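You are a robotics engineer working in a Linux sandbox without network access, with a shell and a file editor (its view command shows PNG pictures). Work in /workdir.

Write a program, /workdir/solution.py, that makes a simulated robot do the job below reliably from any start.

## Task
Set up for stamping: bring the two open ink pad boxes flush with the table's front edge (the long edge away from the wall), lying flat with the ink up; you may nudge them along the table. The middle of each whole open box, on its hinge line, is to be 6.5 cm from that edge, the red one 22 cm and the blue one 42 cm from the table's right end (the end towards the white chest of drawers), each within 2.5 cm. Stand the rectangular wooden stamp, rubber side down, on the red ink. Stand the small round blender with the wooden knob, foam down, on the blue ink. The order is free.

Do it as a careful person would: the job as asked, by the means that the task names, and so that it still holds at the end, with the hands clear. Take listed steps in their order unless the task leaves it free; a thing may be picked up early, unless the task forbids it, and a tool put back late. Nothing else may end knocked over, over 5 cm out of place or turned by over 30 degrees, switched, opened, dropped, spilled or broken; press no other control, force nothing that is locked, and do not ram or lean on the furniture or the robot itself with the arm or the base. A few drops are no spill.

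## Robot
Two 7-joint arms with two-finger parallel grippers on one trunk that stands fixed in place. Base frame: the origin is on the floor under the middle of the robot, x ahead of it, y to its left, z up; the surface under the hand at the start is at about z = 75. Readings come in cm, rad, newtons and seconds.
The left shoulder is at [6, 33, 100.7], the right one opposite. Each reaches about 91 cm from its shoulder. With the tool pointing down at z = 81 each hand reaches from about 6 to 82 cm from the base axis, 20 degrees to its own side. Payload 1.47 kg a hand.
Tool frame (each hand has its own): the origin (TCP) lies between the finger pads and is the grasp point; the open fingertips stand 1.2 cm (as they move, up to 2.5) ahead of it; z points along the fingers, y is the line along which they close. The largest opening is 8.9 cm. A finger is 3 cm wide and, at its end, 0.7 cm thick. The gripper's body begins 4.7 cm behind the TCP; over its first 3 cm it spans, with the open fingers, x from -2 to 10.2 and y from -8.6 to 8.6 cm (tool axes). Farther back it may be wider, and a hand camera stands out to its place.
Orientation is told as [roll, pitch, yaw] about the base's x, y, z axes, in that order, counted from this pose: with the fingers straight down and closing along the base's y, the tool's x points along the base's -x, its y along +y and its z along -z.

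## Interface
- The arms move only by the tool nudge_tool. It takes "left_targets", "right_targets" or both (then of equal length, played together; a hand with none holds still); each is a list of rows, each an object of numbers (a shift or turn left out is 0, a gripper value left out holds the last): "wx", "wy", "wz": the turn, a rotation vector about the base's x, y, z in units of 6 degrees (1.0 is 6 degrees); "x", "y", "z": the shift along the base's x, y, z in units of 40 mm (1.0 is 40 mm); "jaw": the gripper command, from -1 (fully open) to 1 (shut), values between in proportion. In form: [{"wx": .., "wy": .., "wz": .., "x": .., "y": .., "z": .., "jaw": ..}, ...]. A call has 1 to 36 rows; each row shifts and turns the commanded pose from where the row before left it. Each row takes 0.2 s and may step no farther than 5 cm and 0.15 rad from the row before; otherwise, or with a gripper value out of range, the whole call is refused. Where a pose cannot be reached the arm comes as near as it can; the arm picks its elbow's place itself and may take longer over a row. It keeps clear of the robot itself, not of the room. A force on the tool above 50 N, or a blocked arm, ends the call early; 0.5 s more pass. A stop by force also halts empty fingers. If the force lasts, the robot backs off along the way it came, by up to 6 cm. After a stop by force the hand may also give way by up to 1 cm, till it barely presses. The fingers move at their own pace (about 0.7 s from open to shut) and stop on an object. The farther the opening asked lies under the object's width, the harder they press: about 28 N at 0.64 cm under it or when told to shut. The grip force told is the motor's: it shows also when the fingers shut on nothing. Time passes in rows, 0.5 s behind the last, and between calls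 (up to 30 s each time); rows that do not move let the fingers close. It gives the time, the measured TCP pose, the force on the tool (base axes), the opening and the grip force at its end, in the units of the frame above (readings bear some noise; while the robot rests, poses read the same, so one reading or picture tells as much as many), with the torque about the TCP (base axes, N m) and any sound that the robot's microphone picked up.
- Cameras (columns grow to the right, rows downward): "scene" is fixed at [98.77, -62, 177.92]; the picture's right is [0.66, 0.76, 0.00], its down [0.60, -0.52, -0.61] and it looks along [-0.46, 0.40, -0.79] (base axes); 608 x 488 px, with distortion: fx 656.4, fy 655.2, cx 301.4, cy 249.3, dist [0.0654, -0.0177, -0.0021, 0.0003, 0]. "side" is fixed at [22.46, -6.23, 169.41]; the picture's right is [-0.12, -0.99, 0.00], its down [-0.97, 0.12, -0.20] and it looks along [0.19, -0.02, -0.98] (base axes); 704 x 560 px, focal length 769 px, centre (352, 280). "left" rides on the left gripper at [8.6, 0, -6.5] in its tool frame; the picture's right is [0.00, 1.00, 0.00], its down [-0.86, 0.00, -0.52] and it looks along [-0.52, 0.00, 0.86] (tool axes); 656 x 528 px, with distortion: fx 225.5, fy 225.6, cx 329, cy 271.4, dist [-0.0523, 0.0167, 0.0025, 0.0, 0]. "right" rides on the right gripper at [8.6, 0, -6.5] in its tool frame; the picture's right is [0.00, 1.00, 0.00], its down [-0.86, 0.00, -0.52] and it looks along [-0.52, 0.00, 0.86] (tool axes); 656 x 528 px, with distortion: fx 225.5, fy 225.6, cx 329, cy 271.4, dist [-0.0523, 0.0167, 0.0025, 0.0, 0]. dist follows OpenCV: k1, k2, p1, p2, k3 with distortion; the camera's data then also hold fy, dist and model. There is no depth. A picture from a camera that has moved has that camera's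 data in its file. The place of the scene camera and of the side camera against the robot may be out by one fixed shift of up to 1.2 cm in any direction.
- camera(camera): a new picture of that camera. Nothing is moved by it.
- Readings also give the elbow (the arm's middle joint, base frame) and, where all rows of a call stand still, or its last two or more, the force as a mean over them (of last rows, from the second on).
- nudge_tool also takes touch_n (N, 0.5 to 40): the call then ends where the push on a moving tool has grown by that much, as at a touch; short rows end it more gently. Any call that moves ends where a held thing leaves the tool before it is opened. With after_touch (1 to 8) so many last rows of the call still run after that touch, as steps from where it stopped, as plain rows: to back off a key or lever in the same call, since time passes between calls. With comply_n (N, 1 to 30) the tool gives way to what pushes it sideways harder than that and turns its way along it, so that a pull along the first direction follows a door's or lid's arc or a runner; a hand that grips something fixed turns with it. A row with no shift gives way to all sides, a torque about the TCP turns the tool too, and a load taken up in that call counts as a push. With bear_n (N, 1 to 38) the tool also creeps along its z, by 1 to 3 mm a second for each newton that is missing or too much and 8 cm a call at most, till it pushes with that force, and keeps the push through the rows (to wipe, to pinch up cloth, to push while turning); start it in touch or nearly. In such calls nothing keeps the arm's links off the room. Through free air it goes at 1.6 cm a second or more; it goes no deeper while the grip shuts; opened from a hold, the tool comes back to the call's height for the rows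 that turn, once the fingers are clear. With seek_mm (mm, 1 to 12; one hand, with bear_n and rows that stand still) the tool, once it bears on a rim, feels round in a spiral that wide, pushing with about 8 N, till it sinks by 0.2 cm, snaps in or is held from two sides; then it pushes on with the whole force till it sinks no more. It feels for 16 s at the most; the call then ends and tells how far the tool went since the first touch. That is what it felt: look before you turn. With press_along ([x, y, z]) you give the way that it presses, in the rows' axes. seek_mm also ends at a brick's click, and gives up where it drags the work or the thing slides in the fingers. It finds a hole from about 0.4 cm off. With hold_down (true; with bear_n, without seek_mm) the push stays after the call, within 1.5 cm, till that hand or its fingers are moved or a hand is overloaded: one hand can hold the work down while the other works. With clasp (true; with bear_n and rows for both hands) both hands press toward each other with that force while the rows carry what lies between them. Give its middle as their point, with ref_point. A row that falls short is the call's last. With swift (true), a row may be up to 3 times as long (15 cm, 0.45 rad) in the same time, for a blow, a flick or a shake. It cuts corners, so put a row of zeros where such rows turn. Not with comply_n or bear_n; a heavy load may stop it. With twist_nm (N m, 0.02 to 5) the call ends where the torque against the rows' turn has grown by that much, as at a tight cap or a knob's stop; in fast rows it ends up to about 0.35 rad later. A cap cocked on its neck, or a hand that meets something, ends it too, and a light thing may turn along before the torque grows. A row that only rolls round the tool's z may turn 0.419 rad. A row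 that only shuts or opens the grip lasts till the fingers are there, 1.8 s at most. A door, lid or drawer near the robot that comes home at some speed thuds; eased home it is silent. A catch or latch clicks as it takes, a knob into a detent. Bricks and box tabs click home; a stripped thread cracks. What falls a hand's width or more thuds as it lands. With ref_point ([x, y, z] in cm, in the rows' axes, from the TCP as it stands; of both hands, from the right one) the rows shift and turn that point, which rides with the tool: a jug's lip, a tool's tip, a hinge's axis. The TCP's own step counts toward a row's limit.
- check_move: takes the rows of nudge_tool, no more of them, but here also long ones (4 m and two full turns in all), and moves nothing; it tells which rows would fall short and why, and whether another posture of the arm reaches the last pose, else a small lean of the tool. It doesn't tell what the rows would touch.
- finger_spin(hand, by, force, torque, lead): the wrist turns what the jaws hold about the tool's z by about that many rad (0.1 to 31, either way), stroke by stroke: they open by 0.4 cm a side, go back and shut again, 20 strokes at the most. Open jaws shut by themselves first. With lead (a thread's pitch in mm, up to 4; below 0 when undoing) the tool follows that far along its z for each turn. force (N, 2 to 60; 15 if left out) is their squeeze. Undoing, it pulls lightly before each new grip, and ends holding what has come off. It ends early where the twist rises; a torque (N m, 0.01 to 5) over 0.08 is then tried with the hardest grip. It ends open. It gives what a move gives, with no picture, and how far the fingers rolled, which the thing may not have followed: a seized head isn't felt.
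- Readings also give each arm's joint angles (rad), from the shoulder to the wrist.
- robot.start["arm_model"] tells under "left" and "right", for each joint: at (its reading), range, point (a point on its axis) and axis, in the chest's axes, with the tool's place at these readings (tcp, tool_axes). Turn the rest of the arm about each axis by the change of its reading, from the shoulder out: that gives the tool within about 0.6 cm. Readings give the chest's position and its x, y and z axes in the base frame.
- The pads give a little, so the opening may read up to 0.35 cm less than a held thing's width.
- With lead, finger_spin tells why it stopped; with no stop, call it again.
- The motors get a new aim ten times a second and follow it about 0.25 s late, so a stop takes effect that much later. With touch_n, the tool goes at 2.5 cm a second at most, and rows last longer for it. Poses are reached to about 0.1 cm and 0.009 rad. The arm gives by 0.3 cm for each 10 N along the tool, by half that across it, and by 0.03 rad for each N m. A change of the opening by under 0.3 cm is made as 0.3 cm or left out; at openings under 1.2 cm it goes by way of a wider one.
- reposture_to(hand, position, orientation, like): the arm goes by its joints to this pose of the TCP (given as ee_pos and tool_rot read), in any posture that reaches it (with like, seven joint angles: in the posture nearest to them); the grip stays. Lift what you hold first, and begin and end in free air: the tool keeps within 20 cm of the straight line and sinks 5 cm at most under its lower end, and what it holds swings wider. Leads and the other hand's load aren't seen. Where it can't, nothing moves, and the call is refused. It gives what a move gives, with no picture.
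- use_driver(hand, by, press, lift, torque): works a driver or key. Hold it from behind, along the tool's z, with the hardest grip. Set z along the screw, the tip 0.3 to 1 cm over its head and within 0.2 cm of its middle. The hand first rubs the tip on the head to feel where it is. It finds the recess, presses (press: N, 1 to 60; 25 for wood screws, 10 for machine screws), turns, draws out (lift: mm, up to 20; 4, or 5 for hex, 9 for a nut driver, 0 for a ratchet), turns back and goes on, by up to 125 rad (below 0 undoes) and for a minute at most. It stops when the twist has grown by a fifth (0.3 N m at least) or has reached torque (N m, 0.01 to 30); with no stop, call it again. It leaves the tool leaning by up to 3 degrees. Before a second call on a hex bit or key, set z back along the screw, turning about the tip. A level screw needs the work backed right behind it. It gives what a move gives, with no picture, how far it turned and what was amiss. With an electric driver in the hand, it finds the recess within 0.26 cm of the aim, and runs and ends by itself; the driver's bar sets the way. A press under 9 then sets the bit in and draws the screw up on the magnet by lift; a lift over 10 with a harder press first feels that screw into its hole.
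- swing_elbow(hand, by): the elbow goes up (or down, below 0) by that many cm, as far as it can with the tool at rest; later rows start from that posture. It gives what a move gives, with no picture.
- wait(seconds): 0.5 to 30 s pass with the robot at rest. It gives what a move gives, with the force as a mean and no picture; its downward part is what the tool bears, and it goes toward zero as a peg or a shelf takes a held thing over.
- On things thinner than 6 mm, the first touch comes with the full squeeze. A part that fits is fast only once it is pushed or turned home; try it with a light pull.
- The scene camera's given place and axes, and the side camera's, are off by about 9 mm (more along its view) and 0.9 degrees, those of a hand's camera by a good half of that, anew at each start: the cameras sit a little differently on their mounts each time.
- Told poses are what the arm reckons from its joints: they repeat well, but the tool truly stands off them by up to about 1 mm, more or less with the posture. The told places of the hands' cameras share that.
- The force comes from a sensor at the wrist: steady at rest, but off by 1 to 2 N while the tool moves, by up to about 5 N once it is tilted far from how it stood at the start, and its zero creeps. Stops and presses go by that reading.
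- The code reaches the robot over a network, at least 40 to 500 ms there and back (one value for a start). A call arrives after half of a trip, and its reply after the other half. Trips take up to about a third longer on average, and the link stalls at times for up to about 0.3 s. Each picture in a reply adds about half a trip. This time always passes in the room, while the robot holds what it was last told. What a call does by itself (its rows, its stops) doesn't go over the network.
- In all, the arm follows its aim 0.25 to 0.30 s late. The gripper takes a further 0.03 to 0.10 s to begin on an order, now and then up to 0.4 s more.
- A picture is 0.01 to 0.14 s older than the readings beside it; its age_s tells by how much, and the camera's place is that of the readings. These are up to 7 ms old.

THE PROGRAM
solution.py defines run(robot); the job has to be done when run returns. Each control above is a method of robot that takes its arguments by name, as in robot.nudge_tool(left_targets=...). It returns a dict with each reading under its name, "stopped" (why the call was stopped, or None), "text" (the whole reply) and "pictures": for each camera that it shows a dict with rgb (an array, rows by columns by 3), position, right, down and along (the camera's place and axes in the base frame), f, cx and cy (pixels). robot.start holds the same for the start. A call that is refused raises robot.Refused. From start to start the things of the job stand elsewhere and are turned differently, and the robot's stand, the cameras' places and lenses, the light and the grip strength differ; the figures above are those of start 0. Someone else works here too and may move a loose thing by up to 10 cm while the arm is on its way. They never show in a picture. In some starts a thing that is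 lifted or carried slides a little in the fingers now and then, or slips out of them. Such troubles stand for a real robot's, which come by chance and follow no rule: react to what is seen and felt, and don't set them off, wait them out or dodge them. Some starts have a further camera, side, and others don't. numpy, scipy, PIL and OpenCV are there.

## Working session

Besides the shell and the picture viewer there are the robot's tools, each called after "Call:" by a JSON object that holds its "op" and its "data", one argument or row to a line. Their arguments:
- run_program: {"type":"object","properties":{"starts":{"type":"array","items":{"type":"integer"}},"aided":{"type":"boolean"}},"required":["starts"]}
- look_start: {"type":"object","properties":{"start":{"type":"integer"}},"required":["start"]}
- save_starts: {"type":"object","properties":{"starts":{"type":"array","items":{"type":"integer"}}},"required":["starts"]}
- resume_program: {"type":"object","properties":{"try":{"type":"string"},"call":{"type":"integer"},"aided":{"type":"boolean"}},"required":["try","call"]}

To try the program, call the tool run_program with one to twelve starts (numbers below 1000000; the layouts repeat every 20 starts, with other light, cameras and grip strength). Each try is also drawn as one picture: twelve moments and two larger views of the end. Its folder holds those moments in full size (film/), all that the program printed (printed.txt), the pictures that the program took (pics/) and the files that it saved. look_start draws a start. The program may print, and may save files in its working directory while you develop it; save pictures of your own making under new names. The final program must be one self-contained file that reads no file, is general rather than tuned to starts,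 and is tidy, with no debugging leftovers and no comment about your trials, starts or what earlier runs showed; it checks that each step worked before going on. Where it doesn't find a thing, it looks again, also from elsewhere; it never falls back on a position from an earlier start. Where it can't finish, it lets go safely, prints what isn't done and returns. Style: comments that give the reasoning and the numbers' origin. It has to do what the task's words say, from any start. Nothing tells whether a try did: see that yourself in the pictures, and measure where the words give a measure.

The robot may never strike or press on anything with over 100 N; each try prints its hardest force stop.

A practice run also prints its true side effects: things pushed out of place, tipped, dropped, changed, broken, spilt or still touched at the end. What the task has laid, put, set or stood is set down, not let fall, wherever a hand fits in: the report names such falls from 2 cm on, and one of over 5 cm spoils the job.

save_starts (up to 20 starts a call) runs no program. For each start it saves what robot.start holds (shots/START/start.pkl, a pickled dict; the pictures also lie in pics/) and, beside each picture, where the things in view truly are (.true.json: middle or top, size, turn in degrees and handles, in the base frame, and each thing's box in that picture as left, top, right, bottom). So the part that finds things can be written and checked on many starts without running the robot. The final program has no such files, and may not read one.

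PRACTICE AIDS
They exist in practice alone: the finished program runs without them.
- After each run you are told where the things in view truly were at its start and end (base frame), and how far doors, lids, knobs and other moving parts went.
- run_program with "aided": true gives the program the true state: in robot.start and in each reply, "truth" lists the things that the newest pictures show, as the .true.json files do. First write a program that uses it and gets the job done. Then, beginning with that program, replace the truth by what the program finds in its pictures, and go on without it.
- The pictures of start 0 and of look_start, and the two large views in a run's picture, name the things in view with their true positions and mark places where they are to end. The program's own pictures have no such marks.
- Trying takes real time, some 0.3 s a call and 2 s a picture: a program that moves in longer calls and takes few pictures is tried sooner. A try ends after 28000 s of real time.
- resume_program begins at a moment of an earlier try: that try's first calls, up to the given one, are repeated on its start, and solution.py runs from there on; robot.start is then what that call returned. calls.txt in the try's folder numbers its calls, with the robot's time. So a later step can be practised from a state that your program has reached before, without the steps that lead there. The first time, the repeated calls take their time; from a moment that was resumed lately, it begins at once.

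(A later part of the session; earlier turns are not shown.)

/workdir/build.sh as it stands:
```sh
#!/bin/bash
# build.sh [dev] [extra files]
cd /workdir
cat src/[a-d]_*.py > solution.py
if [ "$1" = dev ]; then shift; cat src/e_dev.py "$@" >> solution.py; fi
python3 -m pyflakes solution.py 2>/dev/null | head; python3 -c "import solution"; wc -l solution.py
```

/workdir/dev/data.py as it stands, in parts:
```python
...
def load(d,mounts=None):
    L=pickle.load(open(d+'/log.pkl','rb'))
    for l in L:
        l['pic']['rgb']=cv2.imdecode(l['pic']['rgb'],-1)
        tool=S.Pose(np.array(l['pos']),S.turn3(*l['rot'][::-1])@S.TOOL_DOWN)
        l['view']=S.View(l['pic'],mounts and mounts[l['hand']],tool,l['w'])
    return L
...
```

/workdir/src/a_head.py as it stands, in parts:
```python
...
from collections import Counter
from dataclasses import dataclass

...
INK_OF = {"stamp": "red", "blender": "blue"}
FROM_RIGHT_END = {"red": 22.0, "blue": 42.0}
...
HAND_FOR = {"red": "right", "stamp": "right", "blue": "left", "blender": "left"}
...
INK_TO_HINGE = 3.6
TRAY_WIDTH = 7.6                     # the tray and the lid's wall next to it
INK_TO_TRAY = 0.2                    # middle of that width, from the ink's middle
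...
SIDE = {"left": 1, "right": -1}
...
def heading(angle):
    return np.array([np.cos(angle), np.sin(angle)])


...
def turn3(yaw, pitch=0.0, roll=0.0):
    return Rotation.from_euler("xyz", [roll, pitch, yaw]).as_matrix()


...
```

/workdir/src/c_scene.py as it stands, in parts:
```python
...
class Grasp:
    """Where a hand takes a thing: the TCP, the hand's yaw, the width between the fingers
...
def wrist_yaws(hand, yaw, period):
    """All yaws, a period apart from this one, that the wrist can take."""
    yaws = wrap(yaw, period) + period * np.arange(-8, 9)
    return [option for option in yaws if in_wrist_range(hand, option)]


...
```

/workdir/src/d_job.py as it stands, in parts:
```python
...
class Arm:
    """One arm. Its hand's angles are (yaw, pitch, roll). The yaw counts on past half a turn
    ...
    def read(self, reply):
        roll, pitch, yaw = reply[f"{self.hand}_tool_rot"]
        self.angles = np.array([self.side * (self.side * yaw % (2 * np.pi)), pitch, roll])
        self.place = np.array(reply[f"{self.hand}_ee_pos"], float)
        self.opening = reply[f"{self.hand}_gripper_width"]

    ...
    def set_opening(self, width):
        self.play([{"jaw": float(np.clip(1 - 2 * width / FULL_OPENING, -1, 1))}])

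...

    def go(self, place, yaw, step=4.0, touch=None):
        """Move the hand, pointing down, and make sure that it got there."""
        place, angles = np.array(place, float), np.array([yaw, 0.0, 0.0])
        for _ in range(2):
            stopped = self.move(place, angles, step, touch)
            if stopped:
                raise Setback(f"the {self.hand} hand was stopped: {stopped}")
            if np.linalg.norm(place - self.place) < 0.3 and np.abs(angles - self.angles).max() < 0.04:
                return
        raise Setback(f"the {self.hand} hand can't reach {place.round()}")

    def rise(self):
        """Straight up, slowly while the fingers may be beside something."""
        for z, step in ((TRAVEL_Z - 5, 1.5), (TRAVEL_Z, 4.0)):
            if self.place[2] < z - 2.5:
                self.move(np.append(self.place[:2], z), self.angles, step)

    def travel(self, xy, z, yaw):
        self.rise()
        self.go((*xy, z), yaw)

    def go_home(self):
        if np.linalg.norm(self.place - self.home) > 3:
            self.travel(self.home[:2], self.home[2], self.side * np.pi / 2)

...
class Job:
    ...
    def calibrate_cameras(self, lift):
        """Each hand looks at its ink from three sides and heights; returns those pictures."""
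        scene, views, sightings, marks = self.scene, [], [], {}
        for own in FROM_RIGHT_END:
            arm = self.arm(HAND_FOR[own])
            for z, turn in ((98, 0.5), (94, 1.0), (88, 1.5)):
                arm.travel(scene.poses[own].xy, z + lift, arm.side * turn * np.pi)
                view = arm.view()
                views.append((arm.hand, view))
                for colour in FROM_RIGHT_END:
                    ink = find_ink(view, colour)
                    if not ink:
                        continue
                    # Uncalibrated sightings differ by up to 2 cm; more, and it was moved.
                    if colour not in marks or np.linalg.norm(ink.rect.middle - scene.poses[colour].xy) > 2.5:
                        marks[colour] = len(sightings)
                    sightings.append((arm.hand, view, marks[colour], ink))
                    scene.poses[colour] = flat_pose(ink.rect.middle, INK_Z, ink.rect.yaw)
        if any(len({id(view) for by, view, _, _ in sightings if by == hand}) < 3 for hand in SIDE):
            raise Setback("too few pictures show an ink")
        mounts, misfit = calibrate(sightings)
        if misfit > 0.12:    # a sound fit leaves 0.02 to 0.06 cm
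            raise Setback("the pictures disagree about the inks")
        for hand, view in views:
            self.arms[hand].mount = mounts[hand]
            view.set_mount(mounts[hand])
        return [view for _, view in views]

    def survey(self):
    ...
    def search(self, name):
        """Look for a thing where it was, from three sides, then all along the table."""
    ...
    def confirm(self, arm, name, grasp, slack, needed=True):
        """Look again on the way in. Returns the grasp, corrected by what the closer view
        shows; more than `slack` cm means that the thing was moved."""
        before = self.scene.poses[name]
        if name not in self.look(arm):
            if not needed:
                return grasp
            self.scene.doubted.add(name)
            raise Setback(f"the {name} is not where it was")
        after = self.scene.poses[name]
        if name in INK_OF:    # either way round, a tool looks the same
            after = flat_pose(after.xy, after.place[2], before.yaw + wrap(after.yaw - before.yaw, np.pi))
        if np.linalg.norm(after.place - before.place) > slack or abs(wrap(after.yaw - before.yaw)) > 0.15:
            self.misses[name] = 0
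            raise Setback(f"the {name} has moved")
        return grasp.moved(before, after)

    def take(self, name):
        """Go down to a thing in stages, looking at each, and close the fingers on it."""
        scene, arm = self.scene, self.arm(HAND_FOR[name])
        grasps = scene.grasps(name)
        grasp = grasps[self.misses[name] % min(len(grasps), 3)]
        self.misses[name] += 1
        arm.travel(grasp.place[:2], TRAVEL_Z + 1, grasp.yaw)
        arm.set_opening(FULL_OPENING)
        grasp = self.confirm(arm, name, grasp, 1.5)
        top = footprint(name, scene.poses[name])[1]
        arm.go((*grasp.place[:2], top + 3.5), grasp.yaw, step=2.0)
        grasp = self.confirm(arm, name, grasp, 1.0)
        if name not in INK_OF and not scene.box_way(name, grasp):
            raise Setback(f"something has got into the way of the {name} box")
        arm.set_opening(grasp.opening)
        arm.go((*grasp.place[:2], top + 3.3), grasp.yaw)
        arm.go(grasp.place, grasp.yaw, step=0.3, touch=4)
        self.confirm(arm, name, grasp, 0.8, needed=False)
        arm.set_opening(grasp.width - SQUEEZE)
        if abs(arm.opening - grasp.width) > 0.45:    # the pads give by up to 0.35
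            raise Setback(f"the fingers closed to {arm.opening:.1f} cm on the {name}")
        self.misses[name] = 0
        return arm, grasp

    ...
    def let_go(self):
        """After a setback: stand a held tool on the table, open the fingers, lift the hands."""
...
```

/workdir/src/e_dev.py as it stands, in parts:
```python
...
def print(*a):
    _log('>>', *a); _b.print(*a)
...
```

View /workdir/runs/005_start34/film.png

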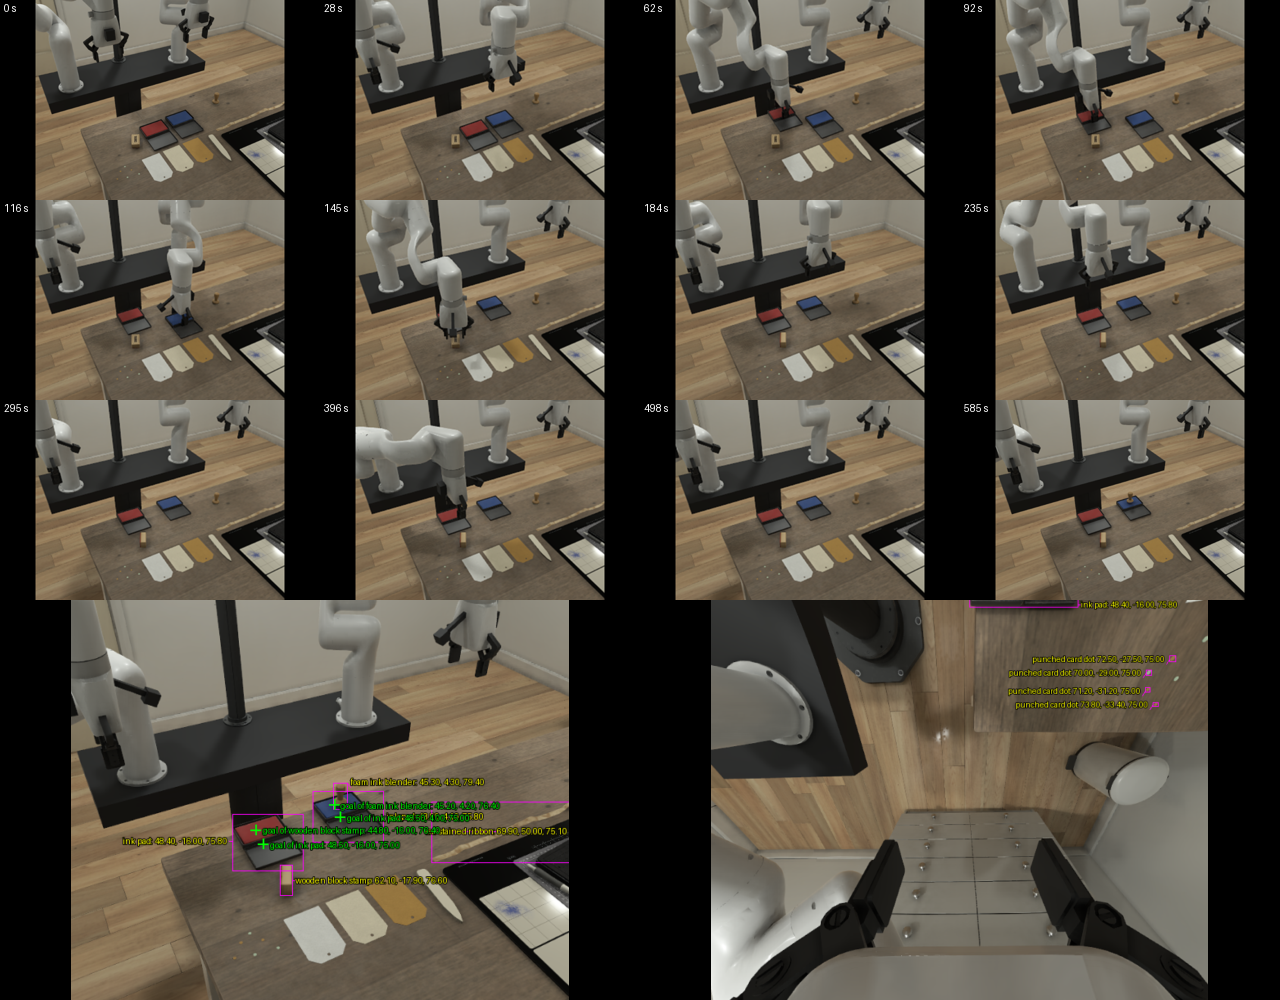

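```bash
cd /workdir; sed -n 18,36p runs/005_start34/calls.txt | cut -c1-170; ls runs/005_start34/pics | grep png | tr '\n' ' ' | cut -c1-500; echo; tail -22 runs/005_start34/dbg.txt | cut -c1-170; grep -h "grip" runs/005_start31/dbg.txt
```

```text
18 44.2 s nudge_tool
19 44.3 s camera
20 47.0 s nudge_tool
21 47.1 s camera
22 48.7 s nudge_tool
23 50.0 s nudge_tool
24 53.1 s nudge_tool
25 53.2 s camera
26 55.1 s nudge_tool
27 61.8 s nudge_tool
28 63.3 s nudge_tool
29 65.4 s nudge_tool
30 66.8 s nudge_tool
31 68.1 s nudge_tool
32 70.1 s nudge_tool
33 71.3 s nudge_tool
34 71.5 s camera
35 73.8 s nudge_tool
36 75.1 s nudge_tool
000_left.png 000_right.png 000_scene.png 000_side.png 005_right.png 007_right.png 010_right.png 014_left.png 017_left.png 019_left.png 024_right.png 027_right.png 032_right.png 043_right.png 047_right.png 049_right.png 054_right.png 059_right.png 066_right.png 071_left.png 073_left.png 078_left.png 084_left.png 090_left.png 095_right.png 097_right.png 102_right.png 111_right.png 114_right.png 116_right.png 119_right.png 121_right.png 125_left.png 127_left.png 131_right.png 133_right.png 136_left

  view 90 z91 blender[54.51 24.27 75.  ]/0 doubt stamp
  view 91 z85 blender[54.49 24.25 75.  ]/0 doubt stamp
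  view 92 z80 blender[54.48 24.25 75.  ]/0 doubt stamp
  grip 1.55 -> 2.32 [54.46 24.26 79.74] [ 1.57 -0.01 -0.01]
  stop left [49.99 14.27 83.36] 1.51 stopped in row 10 (left hand): the held thing left the tool; the commanded pose is now the measured one
>> Trying again: the left hand was stopped: stopped in row 10 (left hand): the held thing left the tool; the commanded pose is now the measured one.
STEP ('search', 'blender')
  view 93 z94 blender[50.4  14.19 75.  ]/0 blue[44.95  4.19 76.4 ]/-2 red[ 44.16 -15.89  76.4 ]/-2 doubt stamp
STEP ('stand_on_ink', 'blender')
  view 94 z91 blender[50.39 14.33 75.  ]/0 blue[44.96  4.33 76.4 ]/-2 doubt stamp
  view 95 z85 blender[50.39 14.22 75.  ]/0 doubt stamp
  view 96 z80 blender[50.37 14.25 75.  ]/0 doubt stamp
  grip 1.55 -> 2.32 [50.37 14.23 79.8 ] [1.57 0.   0.  ]
  view 97 z83 doubt stamp
  stop left [44.98  4.3  81.83] 2.32 stopped in row 18 (left hand): the force on the tool changed by as much as was asked; the commanded pose now lies on the row's line, 
  stop left [44.99  4.3  81.83] 2.32 stopped in row 4 (left hand): the force on the tool changed by as much as was asked; the commanded pose now lies on the row's line, a
  view 98 z90 blender[45.27  4.35 76.4 ]/0 blue[45.12  4.18 76.4 ]/-2 doubt stamp
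STEP None
  view 99 z94 blender[45.29  4.23 76.4 ]/0 blue[45.12  4.11 76.4 ]/-2 red[ 44.34 -15.94  76.4 ]/-2 doubt stamp
  view 100 z94 blender[45.47  4.11 76.4 ]/0 blue[45.31  4.01 76.4 ]/-2 red[ 44.57 -16.06  76.4 ]/-2 doubt stamp
STEP None
>> Not done: the stamp does not stand on the red ink.
  grip 6.80 -> 7.6 [ 51.05 -24.73  77.23] [-1.57  0.    0.  ]
  grip 6.80 -> 7.6 [50.69 -1.87 77.26] [ 1.56 -0.01  0.  ]
  grip 2.40 -> 3.2 [ 49.31 -40.08  77.91] [-1.51  0.    0.  ]
  grip 1.55 -> 2.36 [46.06 14.59 79.77] [ 1.56 -0.   -0.  ]
```

```bash
cd /workdir; cat > dev/mont.py <<'EOF'
import sys,cv2,numpy as np
out=sys.argv[1]; sc=float(sys.argv[2]); ims=[cv2.imread(f) for f in sys.argv[3:]]
ims=[cv2.resize(i,(int(656*sc),int(528*sc)),interpolation=cv2.INTER_AREA) for i in ims]
n=min(len(ims),3 if sc<.8 else 2)
while len(ims)%n: ims.append(ims[0]*0)
cv2.imwrite(out,np.vstack([np.hstack(ims[i:i+n]) for i in range(0,len(ims),n)]))
EOF
P=runs/005_start34/pics; python3 dev/mont.py v/m.png 0.9 $P/032_right.png $P/047_right.png $P/095_right.png $P/111_right.png; cat $P/032_right.json | head -c 600; ls runs/005_start34/film
```

```text
{"position": [57.92, -1.75, 83.69], "right": [0.9997, -0.026, 0.002], "down": [-0.0232, -0.8553, 0.5176], "along": [-0.0117, -0.5175, -0.8556], "f": 225.5, "cx": 329.0, "cy": 271.4, "fy": 225.6, "dist": [-0.0523, 0.0167, 0.0025, 0.0, 0], "model": "radial", "age_s": 0.027}00_0s.png
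01_28s.png
02_62s.png
03_92s.png
04_116s.png
05_145s.png
06_184s.png
07_235s.png
08_295s.png
09_396s.png
10_498s.png
11_585s.png
```

View /workdir/v/m.png

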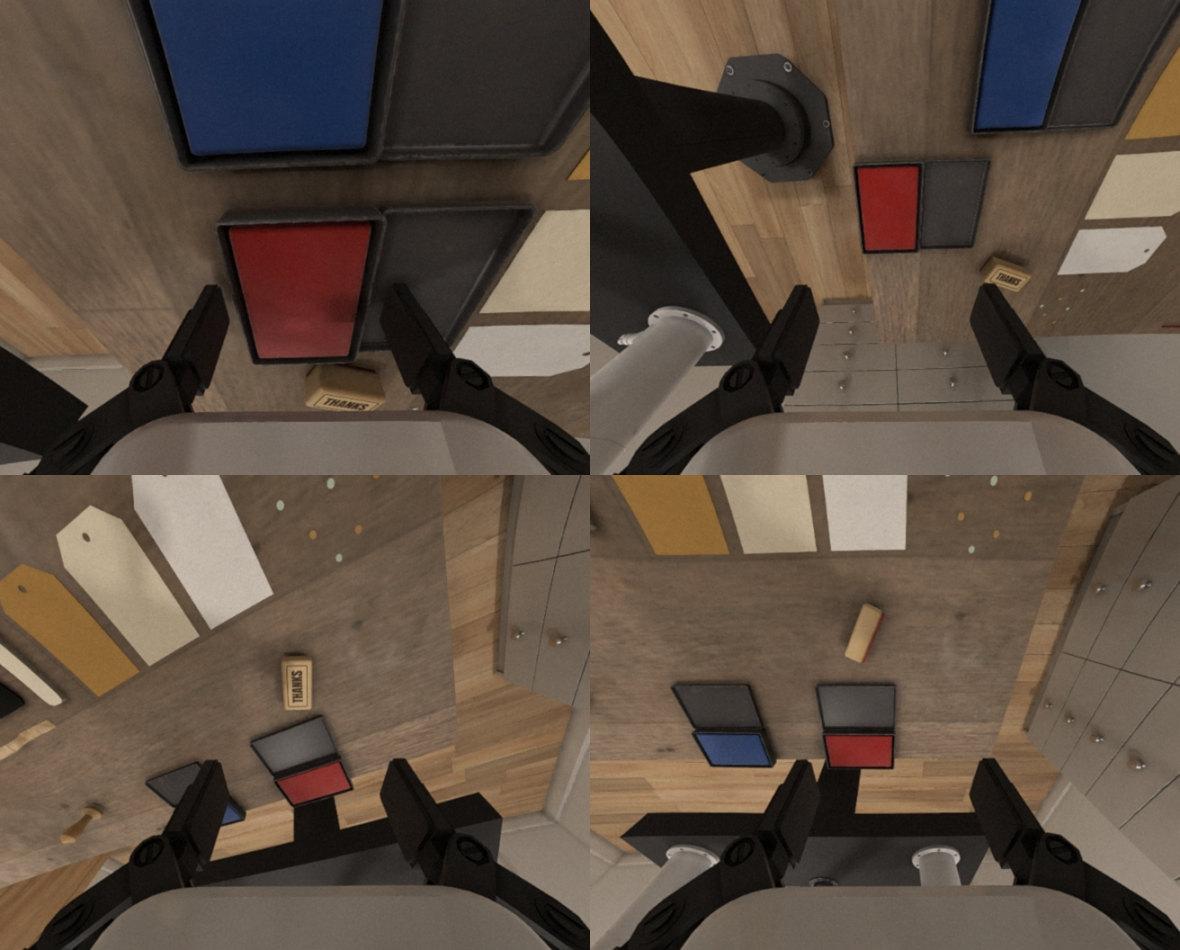

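```bash
cd /workdir; cat > dev/x1.py <<'EOF'

def run(robot):
    a=Arm(robot,'right') if 'right_ee_pos' in robot.start else None
    def F(tag):
        r=robot.wait(seconds=.5); a.read(r); _b.print(tag,a.place,a.opening,r['right_ft_force'],r['right_gripper_force'])
    F('open'); p=a.place.copy(); y=a.angles[0]
    for dz in (0,0.2,0.4,0.6):
        a.go(p+(0,0,dz),y); a.set_opening(6.8 if dz==0 else 6.5); F(f'dz{dz}'); a.set_opening(8.9)
    a.rise(); a.go_home()
    out=[]
    for hand in SIDE:
        a=Arm(robot,hand); a.read(robot.wait(seconds=.5)); s=a.side
        for x,yy in ((42,25),(52,25),(55,10),(62,25),(45,5),(62,5)):
            line=''
            for yaw in (90,110,130,150,180,210,240,270):
                ok=0
                for tilt in (50,65,75,85):
                    R0=turn3(*a.angles); R1=turn3(s*np.radians(yaw)); 
                    row=lambda d,rv:dict(zip(('x','y','z','wx','wy','wz'),map(float,(*np.array(d)/4,*np.degrees(rv)/6))))
                    dy=s*np.radians(yaw)-a.angles[0]
                    rows=[row((np.array([x,s*yy,90])-a.place)/2,(0,0,dy/2))]*2+[row((0,0,-9),(0,0,0)),row((0,0,0),R1@np.array([0,np.radians(tilt),0])),row((0,0,-2.5),(0,0,0))]
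                    t=robot.check_move(**{hand+'_targets':rows})['text']
                    if 'every row is in reach' in t: ok=tilt
                    else: break
                line+=f' {yaw}:{ok}'
            _b.print(hand,x,yy,line)
        break
EOF
./build.sh dev dev/x1.py; python3 - <<'EOF'
import pickle,numpy as np
s=pickle.load(open('/workdir/shots/0/start.pkl','rb'))
m=s['arm_model']['left']
for j in (m['joints'] if 'joints' in m else m.items()): print(j)
print({k:v for k,v in m.items() if k!='joints'})
import sys; sys.path.insert(0,'/workdir'); import solution as S
print((S.turn3(np.pi,np.radians(60))@S.TOOL_DOWN).round(2))
EOF
```

```text
1355 solution.py
('at', [0.47909, -0.0761, 0.05096, 1.98514, 0.00419, 1.2322, -2.61293])
('range', [[-3.05433, 3.05433], [-2.02458, 2.05949], [-3.05433, 3.05433], [-0.05236, 3.15905], [-3.05433, 3.05433], [-1.65806, 3.10669], [-3.05433, 3.05433]])
('point', [[6.0, 33.0, 0.0], [6.0, 33.0, 0.0], [4.02, 34.03, 29.22], [8.54, 31.38, 29.61], [38.65, 13.76, 25.55], [38.65, 13.76, 25.55], [45.21, 9.93, 15.86]])
('axis', [[0.0, 0.0, -1.0], [0.461, 0.8874, 0.0], [0.0674, -0.035, -0.9971], [0.5054, 0.8629, 0.0039], [-0.8146, 0.4757, 0.332], [0.5042, 0.8636, -0.0001], [-0.0001, 0.0001, 1.0]])
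('slides', [False, False, False, False, False, False, False])
('tcp', [45.21, 9.93, 0.88])
('tool_axes', [[-1.0, -0.0002, -0.0001], [-0.0002, 1.0, -0.0001], [0.0001, -0.0001, -1.0]])
{'at': [0.47909, -0.0761, 0.05096, 1.98514, 0.00419, 1.2322, -2.61293], 'range': [[-3.05433, 3.05433], [-2.02458, 2.05949], [-3.05433, 3.05433], [-0.05236, 3.15905], [-3.05433, 3.05433], [-1.65806, 3.10669], [-3.05433, 3.05433]], 'point': [[6.0, 33.0, 0.0], [6.0, 33.0, 0.0], [4.02, 34.03, 29.22], [8.54, 31.38, 29.61], [38.65, 13.76, 25.55], [38.65, 13.76, 25.55], [45.21, 9.93, 15.86]], 'axis': [[0.0, 0.0, -1.0], [0.461, 0.8874, 0.0], [0.0674, -0.035, -0.9971], [0.5054, 0.8629, 0.0039], [-0.8146, 0.4757, 0.332], [0.5042, 0.8636, -0.0001], [-0.0001, 0.0001, 1.0]], 'slides': [False, False, False, False, False, False, False], 'tcp': [45.21, 9.93, 0.88], 'tool_axes': [[-1.0, -0.0002, -0.0001], [-0.0002, 1.0, -0.0001], [0.0001, -0.0001, -1.0]]}
[[ 0.5  -0.    0.87]
 [-0.   -1.   -0.  ]
 [ 0.87  0.   -0.5 ]]
```

Call:
{"op": "resume_program", "data": {
  "try": "005_start34",
  "call": 31
}}

```text
start 34: the program ran to its end; ended at 116 s after 208 calls; force stops 0; side effects: none; picture: runs/006_start34/film.png
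truly, at the start (base frame, cm): ink pad middle [60.7, 2.4, 75.8], turned -90.0 degrees; right end of the table top [55.0, -5.0, 75.0], turned -90.0 degrees; ink pad middle [61.4, -10.6, 75.8], turned -90.0 degrees; wooden block stamp middle [61.0, -20.6, 76.2], turned -24.0 degrees; ink red top [57.8, -10.6, 76.4], turned -90.0 degrees; foam ink blender middle [54.5, 24.3, 78.0], turned -61.0 degrees; ink blue top [57.1, 2.4, 76.4], turned -90.0 degrees
truly, at the end (base frame, cm): ink pad middle [60.7, 2.4, 75.8], turned -90.0 degrees; right end of the table top [55.0, -5.0, 75.0], turned -90.0 degrees; ink pad middle [49.0, -10.8, 75.8], turned -91.0 degrees; wooden block stamp middle [61.0, -20.6, 76.2], turned -24.0 degrees; ink red top [45.4, -10.7, 76.4], turned -91.0 degrees; foam ink blender middle [54.5, 24.3, 78.0], turned -61.0 degrees; ink blue top [57.1, 2.4, 76.4], turned -90.0 degrees; tea-stained ribbon middle [69.9, 50.0, 75.1], its own corners [[69.5, 87.4, 75.2], [69.5, 12.8, 75.0], [70.8, 12.8, 75.2], [70.8, 87.3, 75.3]], 100% lying open; punched card dot middle [70.0, -29.0, 75.0], turned 110.0 degrees; punched card dot middle [71.2, -31.2, 75.0], turned -10.0 degrees; punched card dot middle [72.5, -27.5, 75.0], turned -90.0 degrees
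open [ 45.31 -10.61  90.01] 8.87 [-0.1, 0.5, -0.1] 0.0
dz0 [ 45.33 -10.61  90.02] 6.79 [0.2, 0.6, -0.4] 0.0
dz0.2 [ 45.22 -10.54  90.22] 6.47 [0.1, 0.7, -0.3] 0.0
dz0.4 [ 45.36 -10.65  90.43] 6.47 [-0.1, 0.4, -0.5] 0.0
dz0.6 [ 45.34 -10.55  90.53] 6.47 [0.0, 0.3, -0.4] 0.1
left 42 25  90:85 110:85 130:85 150:85 180:85 210:85 240:85 270:85
left 52 25  90:85 110:85 130:85 150:85 180:85 210:85 240:85 270:85
left 55 10  90:85 110:85 130:85 150:85 180:85 210:85 240:85 270:75
left 62 25  90:85 110:85 130:85 150:85 180:85 210:85 240:85 270:85
left 45 5  90:85 110:85 130:85 150:85 180:85 210:85 240:85 270:85
left 62 5  90:85 110:85 130:85 150:85 180:85 210:85 240:85 270:0
```

```bash
cd /workdir; cat > dev/x1.py <<'EOF'

def run(robot):
    a=Arm(robot,'right') if 'right_ee_pos' in robot.start else None
    def F(tag):
        r=robot.wait(seconds=.5); a.read(r); _b.print(tag,a.place,a.opening,r['right_ft_force'],r['right_gripper_force'])
    F('open'); p=a.place.copy(); y=a.angles[0]
    for dz,dx,w in ((0,0,6.8),(0,0,6.5),(0.2,0,6.5),(0.4,0,6.5),(0.6,0,6.5),(0.4,0.4,6.5),(0.4,-.4,6.5),(.9,0,6.5)):
        a.go(p+(dx,0,dz),y); a.set_opening(w); F(f'dz{dz} dx{dx}'); a.set_opening(8.9)
EOF
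./build.sh dev dev/x1.py
```

```text
1336 solution.py
```

Call:
{"op": "resume_program", "data": {
  "try": "005_start34",
  "call": 24
}}

```text
start 34: the program ran to its end; ended at 103 s after 35 calls; force stops 0; side effects: none; picture: runs/007_start34/film.png
truly, at the start (base frame, cm): ink pad middle [60.7, 2.4, 75.8], turned -90.0 degrees; right end of the table top [55.0, -5.0, 75.0], turned -90.0 degrees; ink pad middle [61.4, -10.6, 75.8], turned -90.0 degrees; wooden block stamp middle [61.0, -20.6, 76.2], turned -24.0 degrees; ink red top [57.8, -10.6, 76.4], turned -90.0 degrees; foam ink blender middle [54.5, 24.3, 78.0], turned -61.0 degrees; ink blue top [57.1, 2.4, 76.4], turned -90.0 degrees
truly, at the end (base frame, cm): ink pad middle [60.7, 2.4, 75.8], turned -90.0 degrees; right end of the table top [55.0, -5.0, 75.0], turned -90.0 degrees; ink pad middle [61.7, -10.5, 75.8], turned -91.0 degrees; wooden block stamp middle [61.0, -20.6, 76.2], turned -24.0 degrees; ink red top [58.1, -10.4, 76.4], turned -91.0 degrees; foam ink blender middle [54.5, 24.3, 78.0], turned -61.0 degrees; ink blue top [57.1, 2.4, 76.4], turned -90.0 degrees; cream gift tag middle [76.0, -9.5, 75.0], turned -90.0 degrees; white gift tag middle [76.0, -18.5, 75.0], turned -90.0 degrees; kraft gift tag middle [76.0, -0.5, 75.0], turned -90.0 degrees; bone folder middle [79.0, 7.5, 75.3], turned -6.0 degrees; tea-stained ribbon middle [69.9, 50.0, 75.1], its own corners [[69.5, 87.4, 75.2], [69.5, 12.8, 75.0], [70.8, 12.8, 75.2], [70.8, 87.3, 75.3]], 100% lying open
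open [ 57.82 -10.42  77.28] 8.87 [0.0, 0.6, -0.6] 0.0
dz0 dx0 [ 57.95 -10.36  77.55] 7.25 [-0.2, 0.1, 6.0] 9.5
dz0 dx0 [ 57.98 -10.35  77.6 ] 7.25 [0.7, 0.4, 4.3] 17.8
dz0.2 dx0 [ 57.87 -10.37  77.6 ] 7.25 [0.6, 0.8, 1.9] 15.7
dz0.4 dx0 [ 57.81 -10.29  77.63] 7.25 [0.1, 0.3, -0.4] 15.4
dz0.6 dx0 [ 57.81 -10.51  77.88] 7.25 [-0.4, 0.4, -0.2] 15.3
dz0.4 dx0.4 [ 58.29 -10.43  77.68] 7.25 [0.0, 0.8, -0.1] 15.7
dz0.4 dx-0.4 [ 57.65 -10.43  77.93] 7.25 [-0.7, 0.1, 3.9] 16.0
dz0.9 dx0 [ 57.9  -10.36  78.49] 6.55 [-0.2, 0.6, 4.0] 0.9
```

```bash
cd /workdir; python3 - <<'EOF'
s=open('src/d_job.py').read()
s=s.replace('''    def go(self, place, yaw, step=4.0, touch=None):
        """Move the hand, pointing down, and make sure that it got there."""
        place, angles = np.array(place, float), np.array([yaw, 0.0, 0.0])''','''    def go(self, place, yaw, step=4.0, touch=None, pitch=0.0):
        """Move the hand and make sure that it got there. A pitch lifts the camera's side."""
        place, angles = np.array(place, float), np.array([yaw, pitch, 0.0])''')
s=s.replace('''        """Each hand looks at its ink from three sides and heights; returns those pictures."""''','''        """Each hand looks at its ink from three sides, and from places far enough apart to
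        tell a turned camera from a turned scene. Returns those pictures."""''')
s=s.replace('''            for z, turn in ((98, 0.5), (94, 1.0), (88, 1.5)):
                arm.travel(scene.poses[own].xy, z + lift, arm.side * turn * np.pi)
''','''            for outward, z, turn in ((8, 98, 0.5), (13, 96, 1.0), (-5, 94, 1.0), (0, 89, 1.5)):
                xy = scene.poses[own].xy + (0, outward * arm.side)
                arm.travel(xy, z + lift, arm.side * turn * np.pi)
''')
s=s.replace('''        self.misses[name] = 0
        return arm, grasp
''','''        self.misses[name] = 0
        return arm, replace(grasp, place=arm.place)
''')
s=s.replace("if abs(arm.opening - grasp.width) > 0.45:    # the pads give by up to 0.35","if abs(arm.opening - grasp.width) > 0.45:    # the pads give by up to 0.35 cm")
open('src/d_job.py','w').write(s)
s=open('src/a_head.py').read()
s=s.replace("from dataclasses import dataclass","from dataclasses import dataclass, replace")
s=s.replace("TRAY_WIDTH = 7.6                     # the tray and the lid's wall next to it","TRAY_WIDTH = 7.4                     # the tray and the lid's wall next to it, +-0.2")
open('src/a_head.py','w').write(s)
EOF
cat > dev/x2.py <<'EOF'

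def run(robot):
    import pickle
    T={}
    cam=robot.camera
    job=Job(robot); job.survey(); sc=job.scene; D=[]
    rng=np.random.default_rng(int(abs(robot.start['pictures']['scene']['position'][0])*1000))
    for tool in ('stamp','blender'):
      try:
        if tool in sc.doubted: job.search(tool)
        arm=job.arm(HAND_FOR[tool]); p=sc.poses[tool]
        if tool=='stamp':
            yaw=min(wrist_yaws(arm.hand,p.yaw+np.pi/2,np.pi),key=lambda y:abs(abs(y)-2.5))
            g=Grasp(np.append(p.xy,77.8),yaw,5.8,8.0)
            sc.grasps=lambda n,leave_out=():[g]
        else: del sc.grasps
        arm,g=job.take(tool)
        arm.go(g.place+(0,0,6),g.yaw)
        box=sc.poses[INK_OF[tool]]; kind=rng.choice(['bare','rim','lid','ink','rim'])
        off={'bare':(-3,arm.side*11),'rim':(rng.uniform(-2,3),arm.side*rng.uniform(4.5,6.5)),'lid':(rng.uniform(5,8),0),'ink':(rng.uniform(-1,1),0)}[kind]
        xy=box.xy+off; yaw=arm.side*rng.uniform(1.2,4.2)
        tilt=np.radians(rng.uniform(55,65) if tool=='stamp' else rng.uniform(45,60))
        arm.go((*xy,g.place[2]+6),yaw)
        back=heading(yaw)*(-1.5 if tool=='stamp' else -3)*-1
        arm.go((*(xy+back),84),yaw,pitch=tilt)
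        arm.go((*(xy+back),(80.3 if tool=='stamp' else 81.6)-(1.3 if kind=='bare' else 0)),yaw,pitch=tilt,step=1)
        arm.set_opening(8.9); arm.rise(); robot.wait(seconds=2)
        views=[]
        for turn,z,c in ((1,94,4),(.5,87,-2),(1,87,-2),(1.5,87,-2)):
            yaw=arm.side*turn*np.pi
            arm.travel(xy+c*heading(yaw),z,yaw)
            r=robot.camera(camera=arm.hand); pic=r['pictures'][arm.hand]
            T.update({t['name']:t for t in r['truth']})
            views.append(dict(pic=pic,mount=arm.mount,place=arm.place,angles=arm.angles,w=arm.opening))
            if turn==1 and z==94:
                name={'stamp':'wooden block stamp','blender':'foam ink blender'}[tool]
                xy=np.array(T[name]['centre'][:2])+rng.uniform(-1,1,2)
        D.append(dict(tool=tool,kind=kind,views=views,truth=dict(T),table=(sc.table.corner,sc.table.yaw),boxes={c:(sc.poses[c].xy,sc.poses[c].yaw) for c in FROM_RIGHT_END}))
        _b.print(tool,kind,T[name]['centre'],T[name]['tilt'])
      except (Setback,robot.Refused) as e:
        _b.print('fail',tool,str(e)[:80]); job.let_go()
    for d in D:
        for v in d['views']: v['pic']['rgb']=cv2.imencode('.png',v['pic']['rgb'])[1]
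    pickle.dump(D,open('tipped.pkl','wb'))
EOF
./build.sh dev dev/x2.py
```

```text
1374 solution.py
```

Call:
{"op": "run_program", "data": {
  "starts": [42,43,45,46,48,49,52,53],
  "aided": true
}}

```text
start 42: the program ran to its end; ended at 128 s after 67 calls; force stops 0; side effects: stamp tipped; blender tipped; blender on the floor; picture: runs/008_start42/film.png
truly, at the start (base frame, cm): ink pad middle [59.3, 0.0, 75.8], turned -90.0 degrees; right end of the table top [55.0, -10.0, 75.0], turned -90.0 degrees; ink pad middle [60.0, -15.0, 75.8], turned -90.0 degrees; wooden block stamp middle [63.1, -25.1, 76.2], turned 80.0 degrees; ink red top [56.4, -15.0, 76.4], turned -90.0 degrees; foam ink blender middle [45.4, 20.1, 78.0], turned -43.0 degrees; ink blue top [55.7, 0.0, 76.4], turned -90.0 degrees; punched card dot middle [70.0, -34.0, 75.0], turned 110.0 degrees
truly, at the end (base frame, cm): ink pad middle [59.3, 0.0, 75.8], turned -90.0 degrees; right end of the table top [55.0, -10.0, 75.0], turned -90.0 degrees; ink pad middle [60.0, -15.0, 75.8], turned -90.0 degrees; wooden block stamp middle [55.5, -15.5, 78.1], turned 122.0 degrees; ink red top [56.4, -15.0, 76.4], turned -90.0 degrees; foam ink blender middle [25.1, 27.4, 1.4], turned 160.0 degrees; ink blue top [55.7, 0.0, 76.4], turned -90.0 degrees; bone folder middle [79.0, 2.5, 75.3], turned -6.0 degrees; kraft gift tag middle [76.0, -5.5, 75.0], turned -90.0 degrees; cream gift tag middle [76.0, -14.5, 75.0], turned -90.0 degrees; craft pick middle [86.9, 23.8, 76.4], turned -171.0 degrees; tea-stained ribbon middle [69.9, 45.0, 75.1], its own corners [[69.5, 82.4, 75.2], [69.5, 7.8, 75.0], [70.8, 7.8, 75.2], [70.8, 82.3, 75.3]], 100% lying open; punched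 card dot middle [70.0, -34.0, 75.0], turned 110.0 degrees; punched card dot middle [71.2, -36.2, 75.0], turned -10.0 degrees; punched card dot middle [72.5, -32.5, 75.0], turned -90.0 degrees; punched card dot middle [73.8, -38.4, 75.0], turned 70.0 degrees
stamp ink [55.5, -15.5, 78.1] 84
fail blender the left hand was stopped: stopped in row 5 (left hand): the held thing left the

start 43: the program ran to its end; ended at 155 s after 78 calls; force stops 0; side effects: stamp tipped; blender tipped; foam ink blender was let fall 2 cm into its place; picture: runs/008_start43/film.png
truly, at the start (base frame, cm): ink pad middle [58.7, 5.8, 75.8], turned -90.0 degrees; right end of the table top [55.0, -5.0, 75.0], turned -90.0 degrees; ink pad middle [60.8, -13.3, 75.8], turned -90.0 degrees; wooden block stamp middle [55.5, -35.6, 76.2], turned -106.0 degrees; ink red top [57.2, -13.3, 76.4], turned -90.0 degrees; foam ink blender middle [53.5, 18.4, 78.0], turned 4.0 degrees; ink blue top [55.1, 5.8, 76.4], turned -90.0 degrees; white gift tag middle [76.0, -18.5, 75.0], turned -90.0 degrees; bone folder middle [79.0, 7.5, 75.3], turned -6.0 degrees; cream gift tag middle [76.0, -9.5, 75.0], turned -90.0 degrees; kraft gift tag middle [76.0, -0.5, 75.0], turned -90.0 degrees
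truly, at the end (base frame, cm): ink pad middle [58.7, 5.8, 75.8], turned -90.0 degrees; right end of the table top [55.0, -5.0, 75.0], turned -90.0 degrees; ink pad middle [60.8, -13.3, 75.8], turned -90.0 degrees; wooden block stamp middle [54.1, -24.6, 76.8], turned -6.0 degrees; ink red top [57.2, -13.3, 76.4], turned -90.0 degrees; foam ink blender middle [48.1, 19.0, 76.4], turned 65.0 degrees; ink blue top [55.1, 5.8, 76.4], turned -90.0 degrees; bone folder middle [79.0, 7.5, 75.3], turned -6.0 degrees; kraft gift tag middle [76.0, -0.5, 75.0], turned -90.0 degrees; tea-stained ribbon middle [69.9, 50.0, 75.1], its own corners [[69.5, 87.4, 75.2], [69.5, 12.8, 75.0], [70.8, 12.8, 75.2], [70.8, 87.3, 75.3]], 100% lying open; craft pick middle [86.9, 28.8, 76.4], turned -171.0 degrees; punched card dot middle [70.0, -29.0, 75.0], turned 110.0 degrees; punched card dot middle [71.2, -31.2, 75.0], turned -10.0 degrees; cream gift tag middle [76.0, -9.5, 75.0], turned -90.0 degrees; punched card dot middle [73.8, -33.4, 75.0], turned 70.0 degrees; punched card dot middle [72.5, -27.5, 75.0], turned -90.0 degrees
stamp bare [54.1, -24.6, 76.8] 56
blender bare [48.1, 19.0, 76.4] 96

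start 45: the program ran to its end; ended at 163 s after 78 calls; force stops 0; side effects: stamp tipped; blender tipped; foam ink blender was let fall 3 cm into its place; picture: runs/008_start45/film.png
truly, at the start (base frame, cm): ink pad middle [59.7, 7.9, 75.8], turned -90.0 degrees; right end of the table top [55.0, -5.0, 75.0], turned -90.0 degrees; ink pad middle [60.2, -12.5, 75.8], turned -90.0 degrees; wooden block stamp middle [55.0, -27.3, 76.2], turned 89.0 degrees; ink red top [56.6, -12.5, 76.4], turned -90.0 degrees; foam ink blender middle [54.5, 17.3, 78.0], turned -159.0 degrees; ink blue top [56.1, 7.9, 76.4], turned -90.0 degrees; bone folder middle [79.0, 7.5, 75.3], turned -6.0 degrees; kraft gift tag middle [76.0, -0.5, 75.0], turned -90.0 degrees
truly, at the end (base frame, cm): ink pad middle [59.7, 7.9, 75.8], turned -90.0 degrees; right end of the table top [55.0, -5.0, 75.0], turned -90.0 degrees; ink pad middle [60.2, -12.5, 75.8], turned -90.0 degrees; wooden block stamp middle [54.9, -15.9, 78.1], turned 26.0 degrees; ink red top [56.6, -12.5, 76.4], turned -90.0 degrees; foam ink blender middle [51.8, 12.0, 77.1], turned -116.0 degrees; ink blue top [56.1, 7.9, 76.4], turned -90.0 degrees; bone folder middle [79.0, 7.5, 75.3], turned -6.0 degrees; kraft gift tag middle [76.0, -0.5, 75.0], turned -90.0 degrees; cream gift tag middle [76.0, -9.5, 75.0], turned -90.0 degrees; craft pick middle [86.9, 28.8, 76.4], turned -171.0 degrees; tea-stained ribbon middle [69.9, 50.0, 75.1], its own corners [[69.5, 87.4, 75.2], [69.5, 12.8, 75.0], [70.8, 12.8, 75.2], [70.8, 87.3, 75.3]], 100% lying open; punched card dot middle [70.0, -29.0, 75.0], turned 110.0 degrees; punched card dot middle [71.2, -31.2, 75.0], turned -10.0 degrees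; white gift tag middle [76.0, -18.5, 75.0], turned -90.0 degrees; punched card dot middle [72.5, -27.5, 75.0], turned -90.0 degrees
stamp rim [54.9, -15.9, 78.1] 89
blender rim [51.8, 12.0, 77.1] 115

start 46: the program ran to its end; ended at 143 s after 78 calls; force stops 0; side effects: stamp tipped; blender tipped; picture: runs/008_start46/film.png
truly, at the start (base frame, cm): ink pad middle [61.1, -2.3, 75.8], turned -90.0 degrees; right end of the table top [55.0, -10.0, 75.0], turned -90.0 degrees; ink pad middle [60.6, -20.2, 75.8], turned -90.0 degrees; wooden block stamp middle [60.9, -33.6, 76.2], turned -16.0 degrees; ink red top [57.0, -20.2, 76.4], turned -90.0 degrees; foam ink blender middle [56.3, 13.5, 78.0], turned 13.0 degrees; ink blue top [57.5, -2.3, 76.4], turned -90.0 degrees
truly, at the end (base frame, cm): ink pad middle [61.1, -2.3, 75.8], turned -90.0 degrees; right end of the table top [55.0, -10.0, 75.0], turned -90.0 degrees; ink pad middle [60.6, -20.2, 75.8], turned -90.0 degrees; wooden block stamp middle [57.0, -19.4, 78.0], turned -82.0 degrees; ink red top [57.0, -20.2, 76.4], turned -90.0 degrees; foam ink blender middle [60.5, 0.4, 77.4], turned 85.0 degrees; ink blue top [57.5, -2.3, 76.4], turned -90.0 degrees; kraft gift tag middle [76.0, -5.5, 75.0], turned -90.0 degrees; bone folder middle [79.0, 2.5, 75.3], turned -6.0 degrees; cream gift tag middle [76.0, -14.5, 75.0], turned -90.0 degrees; white gift tag middle [76.0, -23.5, 75.0], turned -90.0 degrees; punched card dot middle [75.4, -30.8, 75.0], turned 30.0 degrees; punched card dot middle [72.5, -32.5, 75.0], turned -90.0 degrees; punched card dot middle [70.0, -34.0, 75.0], turned 110.0 degrees; punched card dot middle [74.8, -35.0, 75.0], turned -50.0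 degrees; punched card dot middle [71.2, -36.2, 75.0], turned -10.0 degrees
stamp rim [57.0, -19.4, 78.0] 90
blender lid [60.5, 0.4, 77.4] 82

start 48: the program ran to its end; ended at 155 s after 78 calls; force stops 0; side effects: stamp tipped; blender tipped; picture: runs/008_start48/film.png
truly, at the start (base frame, cm): ink pad middle [59.7, -0.5, 75.8], turned -90.0 degrees; right end of the table top [55.0, -10.0, 75.0], turned -90.0 degrees; ink pad middle [62.3, -18.9, 75.8], turned -90.0 degrees; wooden block stamp middle [63.1, -32.3, 76.2], turned -157.0 degrees; ink red top [58.7, -18.9, 76.4], turned -90.0 degrees; foam ink blender middle [47.2, 13.5, 78.0], turned -41.0 degrees; ink blue top [56.1, -0.5, 76.4], turned -90.0 degrees; bone folder middle [79.0, 2.5, 75.3], turned -6.0 degrees; kraft gift tag middle [76.0, -5.5, 75.0], turned -90.0 degrees
truly, at the end (base frame, cm): ink pad middle [59.7, -0.5, 75.8], turned -90.0 degrees; right end of the table top [55.0, -10.0, 75.0], turned -90.0 degrees; ink pad middle [62.3, -18.9, 75.8], turned -90.0 degrees; wooden block stamp middle [57.6, -19.1, 78.2], turned 122.0 degrees; ink red top [58.7, -18.9, 76.4], turned -90.0 degrees; foam ink blender middle [50.4, 14.2, 76.4], turned 43.0 degrees; ink blue top [56.1, -0.5, 76.4], turned -90.0 degrees; bone folder middle [79.0, 2.5, 75.3], turned -6.0 degrees; kraft gift tag middle [76.0, -5.5, 75.0], turned -90.0 degrees; tea-stained ribbon middle [69.9, 45.0, 75.1], its own corners [[69.5, 82.4, 75.2], [69.5, 7.8, 75.0], [70.8, 7.8, 75.2], [70.8, 82.3, 75.3]], 100% lying open; craft pick middle [86.9, 23.8, 76.4], turned -171.0 degrees; cream gift tag middle [76.0, -14.5, 75.0], turned -90.0 degrees; punched card dot middle [72.5,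 -32.5, 75.0], turned -90.0 degrees; punched card dot middle [74.8, -35.0, 75.0], turned -50.0 degrees
stamp ink [57.6, -19.1, 78.2] 56
blender bare [50.4, 14.2, 76.4] 96

start 49: the program ran to its end; ended at 152 s after 78 calls; force stops 0; side effects: blender tipped; picture: runs/008_start49/film.png
truly, at the start (base frame, cm): ink pad middle [60.2, 12.2, 75.8], turned -90.0 degrees; right end of the table top [55.0, -5.0, 75.0], turned -90.0 degrees; ink pad middle [56.5, -14.2, 75.8], turned -90.0 degrees; wooden block stamp middle [60.3, -26.1, 76.2], turned -46.0 degrees; ink red top [52.9, -14.2, 76.4], turned -90.0 degrees; foam ink blender middle [46.6, 21.2, 78.0], turned 167.0 degrees; ink blue top [56.6, 12.2, 76.4], turned -90.0 degrees; white gift tag middle [76.0, -18.5, 75.0], turned -90.0 degrees; cream gift tag middle [76.0, -9.5, 75.0], turned -90.0 degrees
truly, at the end (base frame, cm): ink pad middle [60.2, 12.2, 75.8], turned -90.0 degrees; right end of the table top [55.0, -5.0, 75.0], turned -90.0 degrees; ink pad middle [56.5, -14.2, 75.8], turned -90.0 degrees; wooden block stamp middle [55.5, -20.9, 77.3], turned -111.0 degrees; ink red top [52.9, -14.2, 76.4], turned -90.0 degrees; foam ink blender middle [55.9, 23.4, 76.4], turned 39.0 degrees; ink blue top [56.6, 12.2, 76.4], turned -90.0 degrees; tea-stained ribbon middle [69.9, 50.0, 75.1], its own corners [[69.5, 87.4, 75.2], [69.5, 12.8, 75.0], [70.8, 12.8, 75.2], [70.8, 87.3, 75.3]], 100% lying open; bone folder middle [79.0, 7.5, 75.3], turned -6.0 degrees; craft pick middle [86.9, 28.8, 76.4], turned -171.0 degrees; kraft gift tag middle [76.0, -0.5, 75.0], turned -90.0 degrees; glass work mat middle [91.8, 42.0, 75.2], turned -91.0 degrees; punched card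 dot middle [70.0, -29.0, 75.0], turned 110.0 degrees; punched card dot middle [71.2, -31.2, 75.0], turned -10.0 degrees; cream gift tag middle [76.0, -9.5, 75.0], turned -90.0 degrees; punched card dot middle [72.5, -27.5, 75.0], turned -90.0 degrees
stamp rim [55.5, -20.9, 77.3] 24
blender rim [55.9, 23.4, 76.4] 96

start 52: the program ran to its end; ended at 148 s after 78 calls; force stops 0; side effects: stamp tipped; blender tipped; foam ink blender was let fall 3 cm into its place; picture: runs/008_start52/film.png
truly, at the start (base frame, cm): ink pad middle [62.6, -1.0, 75.8], turned -90.0 degrees; right end of the table top [55.0, -5.0, 75.0], turned -90.0 degrees; ink pad middle [57.6, -19.2, 75.8], turned -90.0 degrees; wooden block stamp middle [61.4, -33.2, 76.2], turned 108.0 degrees; ink red top [54.0, -19.2, 76.4], turned -90.0 degrees; foam ink blender middle [54.5, 20.6, 78.0], turned 118.0 degrees; ink blue top [59.0, -1.0, 76.4], turned -90.0 degrees
truly, at the end (base frame, cm): ink pad middle [62.6, -1.0, 75.8], turned -90.0 degrees; right end of the table top [55.0, -5.0, 75.0], turned -90.0 degrees; ink pad middle [57.6, -19.2, 75.8], turned -90.0 degrees; wooden block stamp middle [53.9, -19.3, 78.0], turned 107.0 degrees; ink red top [54.0, -19.2, 76.4], turned -90.0 degrees; foam ink blender middle [54.7, -3.0, 77.1], turned -49.0 degrees; ink blue top [59.0, -1.0, 76.4], turned -90.0 degrees; kraft gift tag middle [76.0, -0.5, 75.0], turned -90.0 degrees; cream gift tag middle [76.0, -9.5, 75.0], turned -90.0 degrees; bone folder middle [79.0, 7.5, 75.3], turned -6.0 degrees; white gift tag middle [76.0, -18.5, 75.0], turned -90.0 degrees; punched card dot middle [72.5, -27.5, 75.0], turned -90.0 degrees; punched card dot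 middle [70.0, -29.0, 75.0], turned 110.0 degrees; punched card dot middle [75.4, -25.8, 75.0], turned 30.0 degrees; punched card dot middle [71.2, -31.2, 75.0], turned -10.0 degrees; punched card dot middle [74.8, -30.0, 75.0], turned -50.0 degrees
stamp ink [53.9, -19.3, 78.0] 90
blender ink [54.7, -3.0, 77.1] 115

start 53: the program ran to its end; ended at 116 s after 58 calls; force stops 0; side effects: blender tipped; picture: runs/008_start53/film.png
truly, at the start (base frame, cm): ink pad middle [59.8, 10.3, 75.8], turned -90.0 degrees; right end of the table top [55.0, 0.0, 75.0], turned -90.0 degrees; ink pad middle [62.2, -11.0, 75.8], turned -90.0 degrees; wooden block stamp middle [55.2, -22.7, 76.2], turned -126.0 degrees; ink red top [58.6, -11.0, 76.4], turned -90.0 degrees; foam ink blender middle [51.7, 23.0, 78.0], turned -9.0 degrees; ink blue top [56.2, 10.3, 76.4], turned -90.0 degrees; punched card dot middle [70.0, -24.0, 75.0], turned 110.0 degrees; punched card dot middle [71.2, -26.2, 75.0], turned -10.0 degrees; punched card dot middle [72.5, -22.5, 75.0], turned -90.0 degrees; white gift tag middle [76.0, -13.5, 75.0], turned -90.0 degrees; cream gift tag middle [76.0, -4.5, 75.0], turned -90.0 degrees; kraft gift tag middle [76.0, 4.5, 75.0], turned -90.0 degrees
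truly, at the end (base frame, cm): ink pad middle [59.8, 10.3, 75.8], turned -90.0 degrees; right end of the table top [55.0, 0.0, 75.0], turned -90.0 degrees; ink pad middle [62.2, -11.0, 75.8], turned -90.0 degrees; wooden block stamp middle [49.1, -16.6, 76.2], turned -137.0 degrees; ink red top [58.6, -11.0, 76.4], turned -90.0 degrees; foam ink blender middle [48.9, 24.1, 76.4], turned 130.0 degrees; ink blue top [56.2, 10.3, 76.4], turned -90.0 degrees; bone folder middle [79.0, 12.5, 75.3], turned -6.0 degrees; kraft gift tag middle [76.0, 4.5, 75.0], turned -90.0 degrees; tea-stained ribbon middle [69.9, 55.0, 75.1], its own corners [[69.5, 92.4, 75.2], [69.5, 17.8, 75.0], [70.8, 17.8, 75.2], [70.8, 92.3, 75.3]], 100% lying open; cream gift tag middle [76.0, -4.5, 75.0], turned -90.0 degrees; punched card dot middle [71.2, -26.2, 75.0], turned -10.0 degrees; punched card dot middle [70.0, -24.0, 75.0], turned 110.0 degrees
fail stamp the stamp is not where it was
blender rim [48.9, 24.1, 76.4] 96
```

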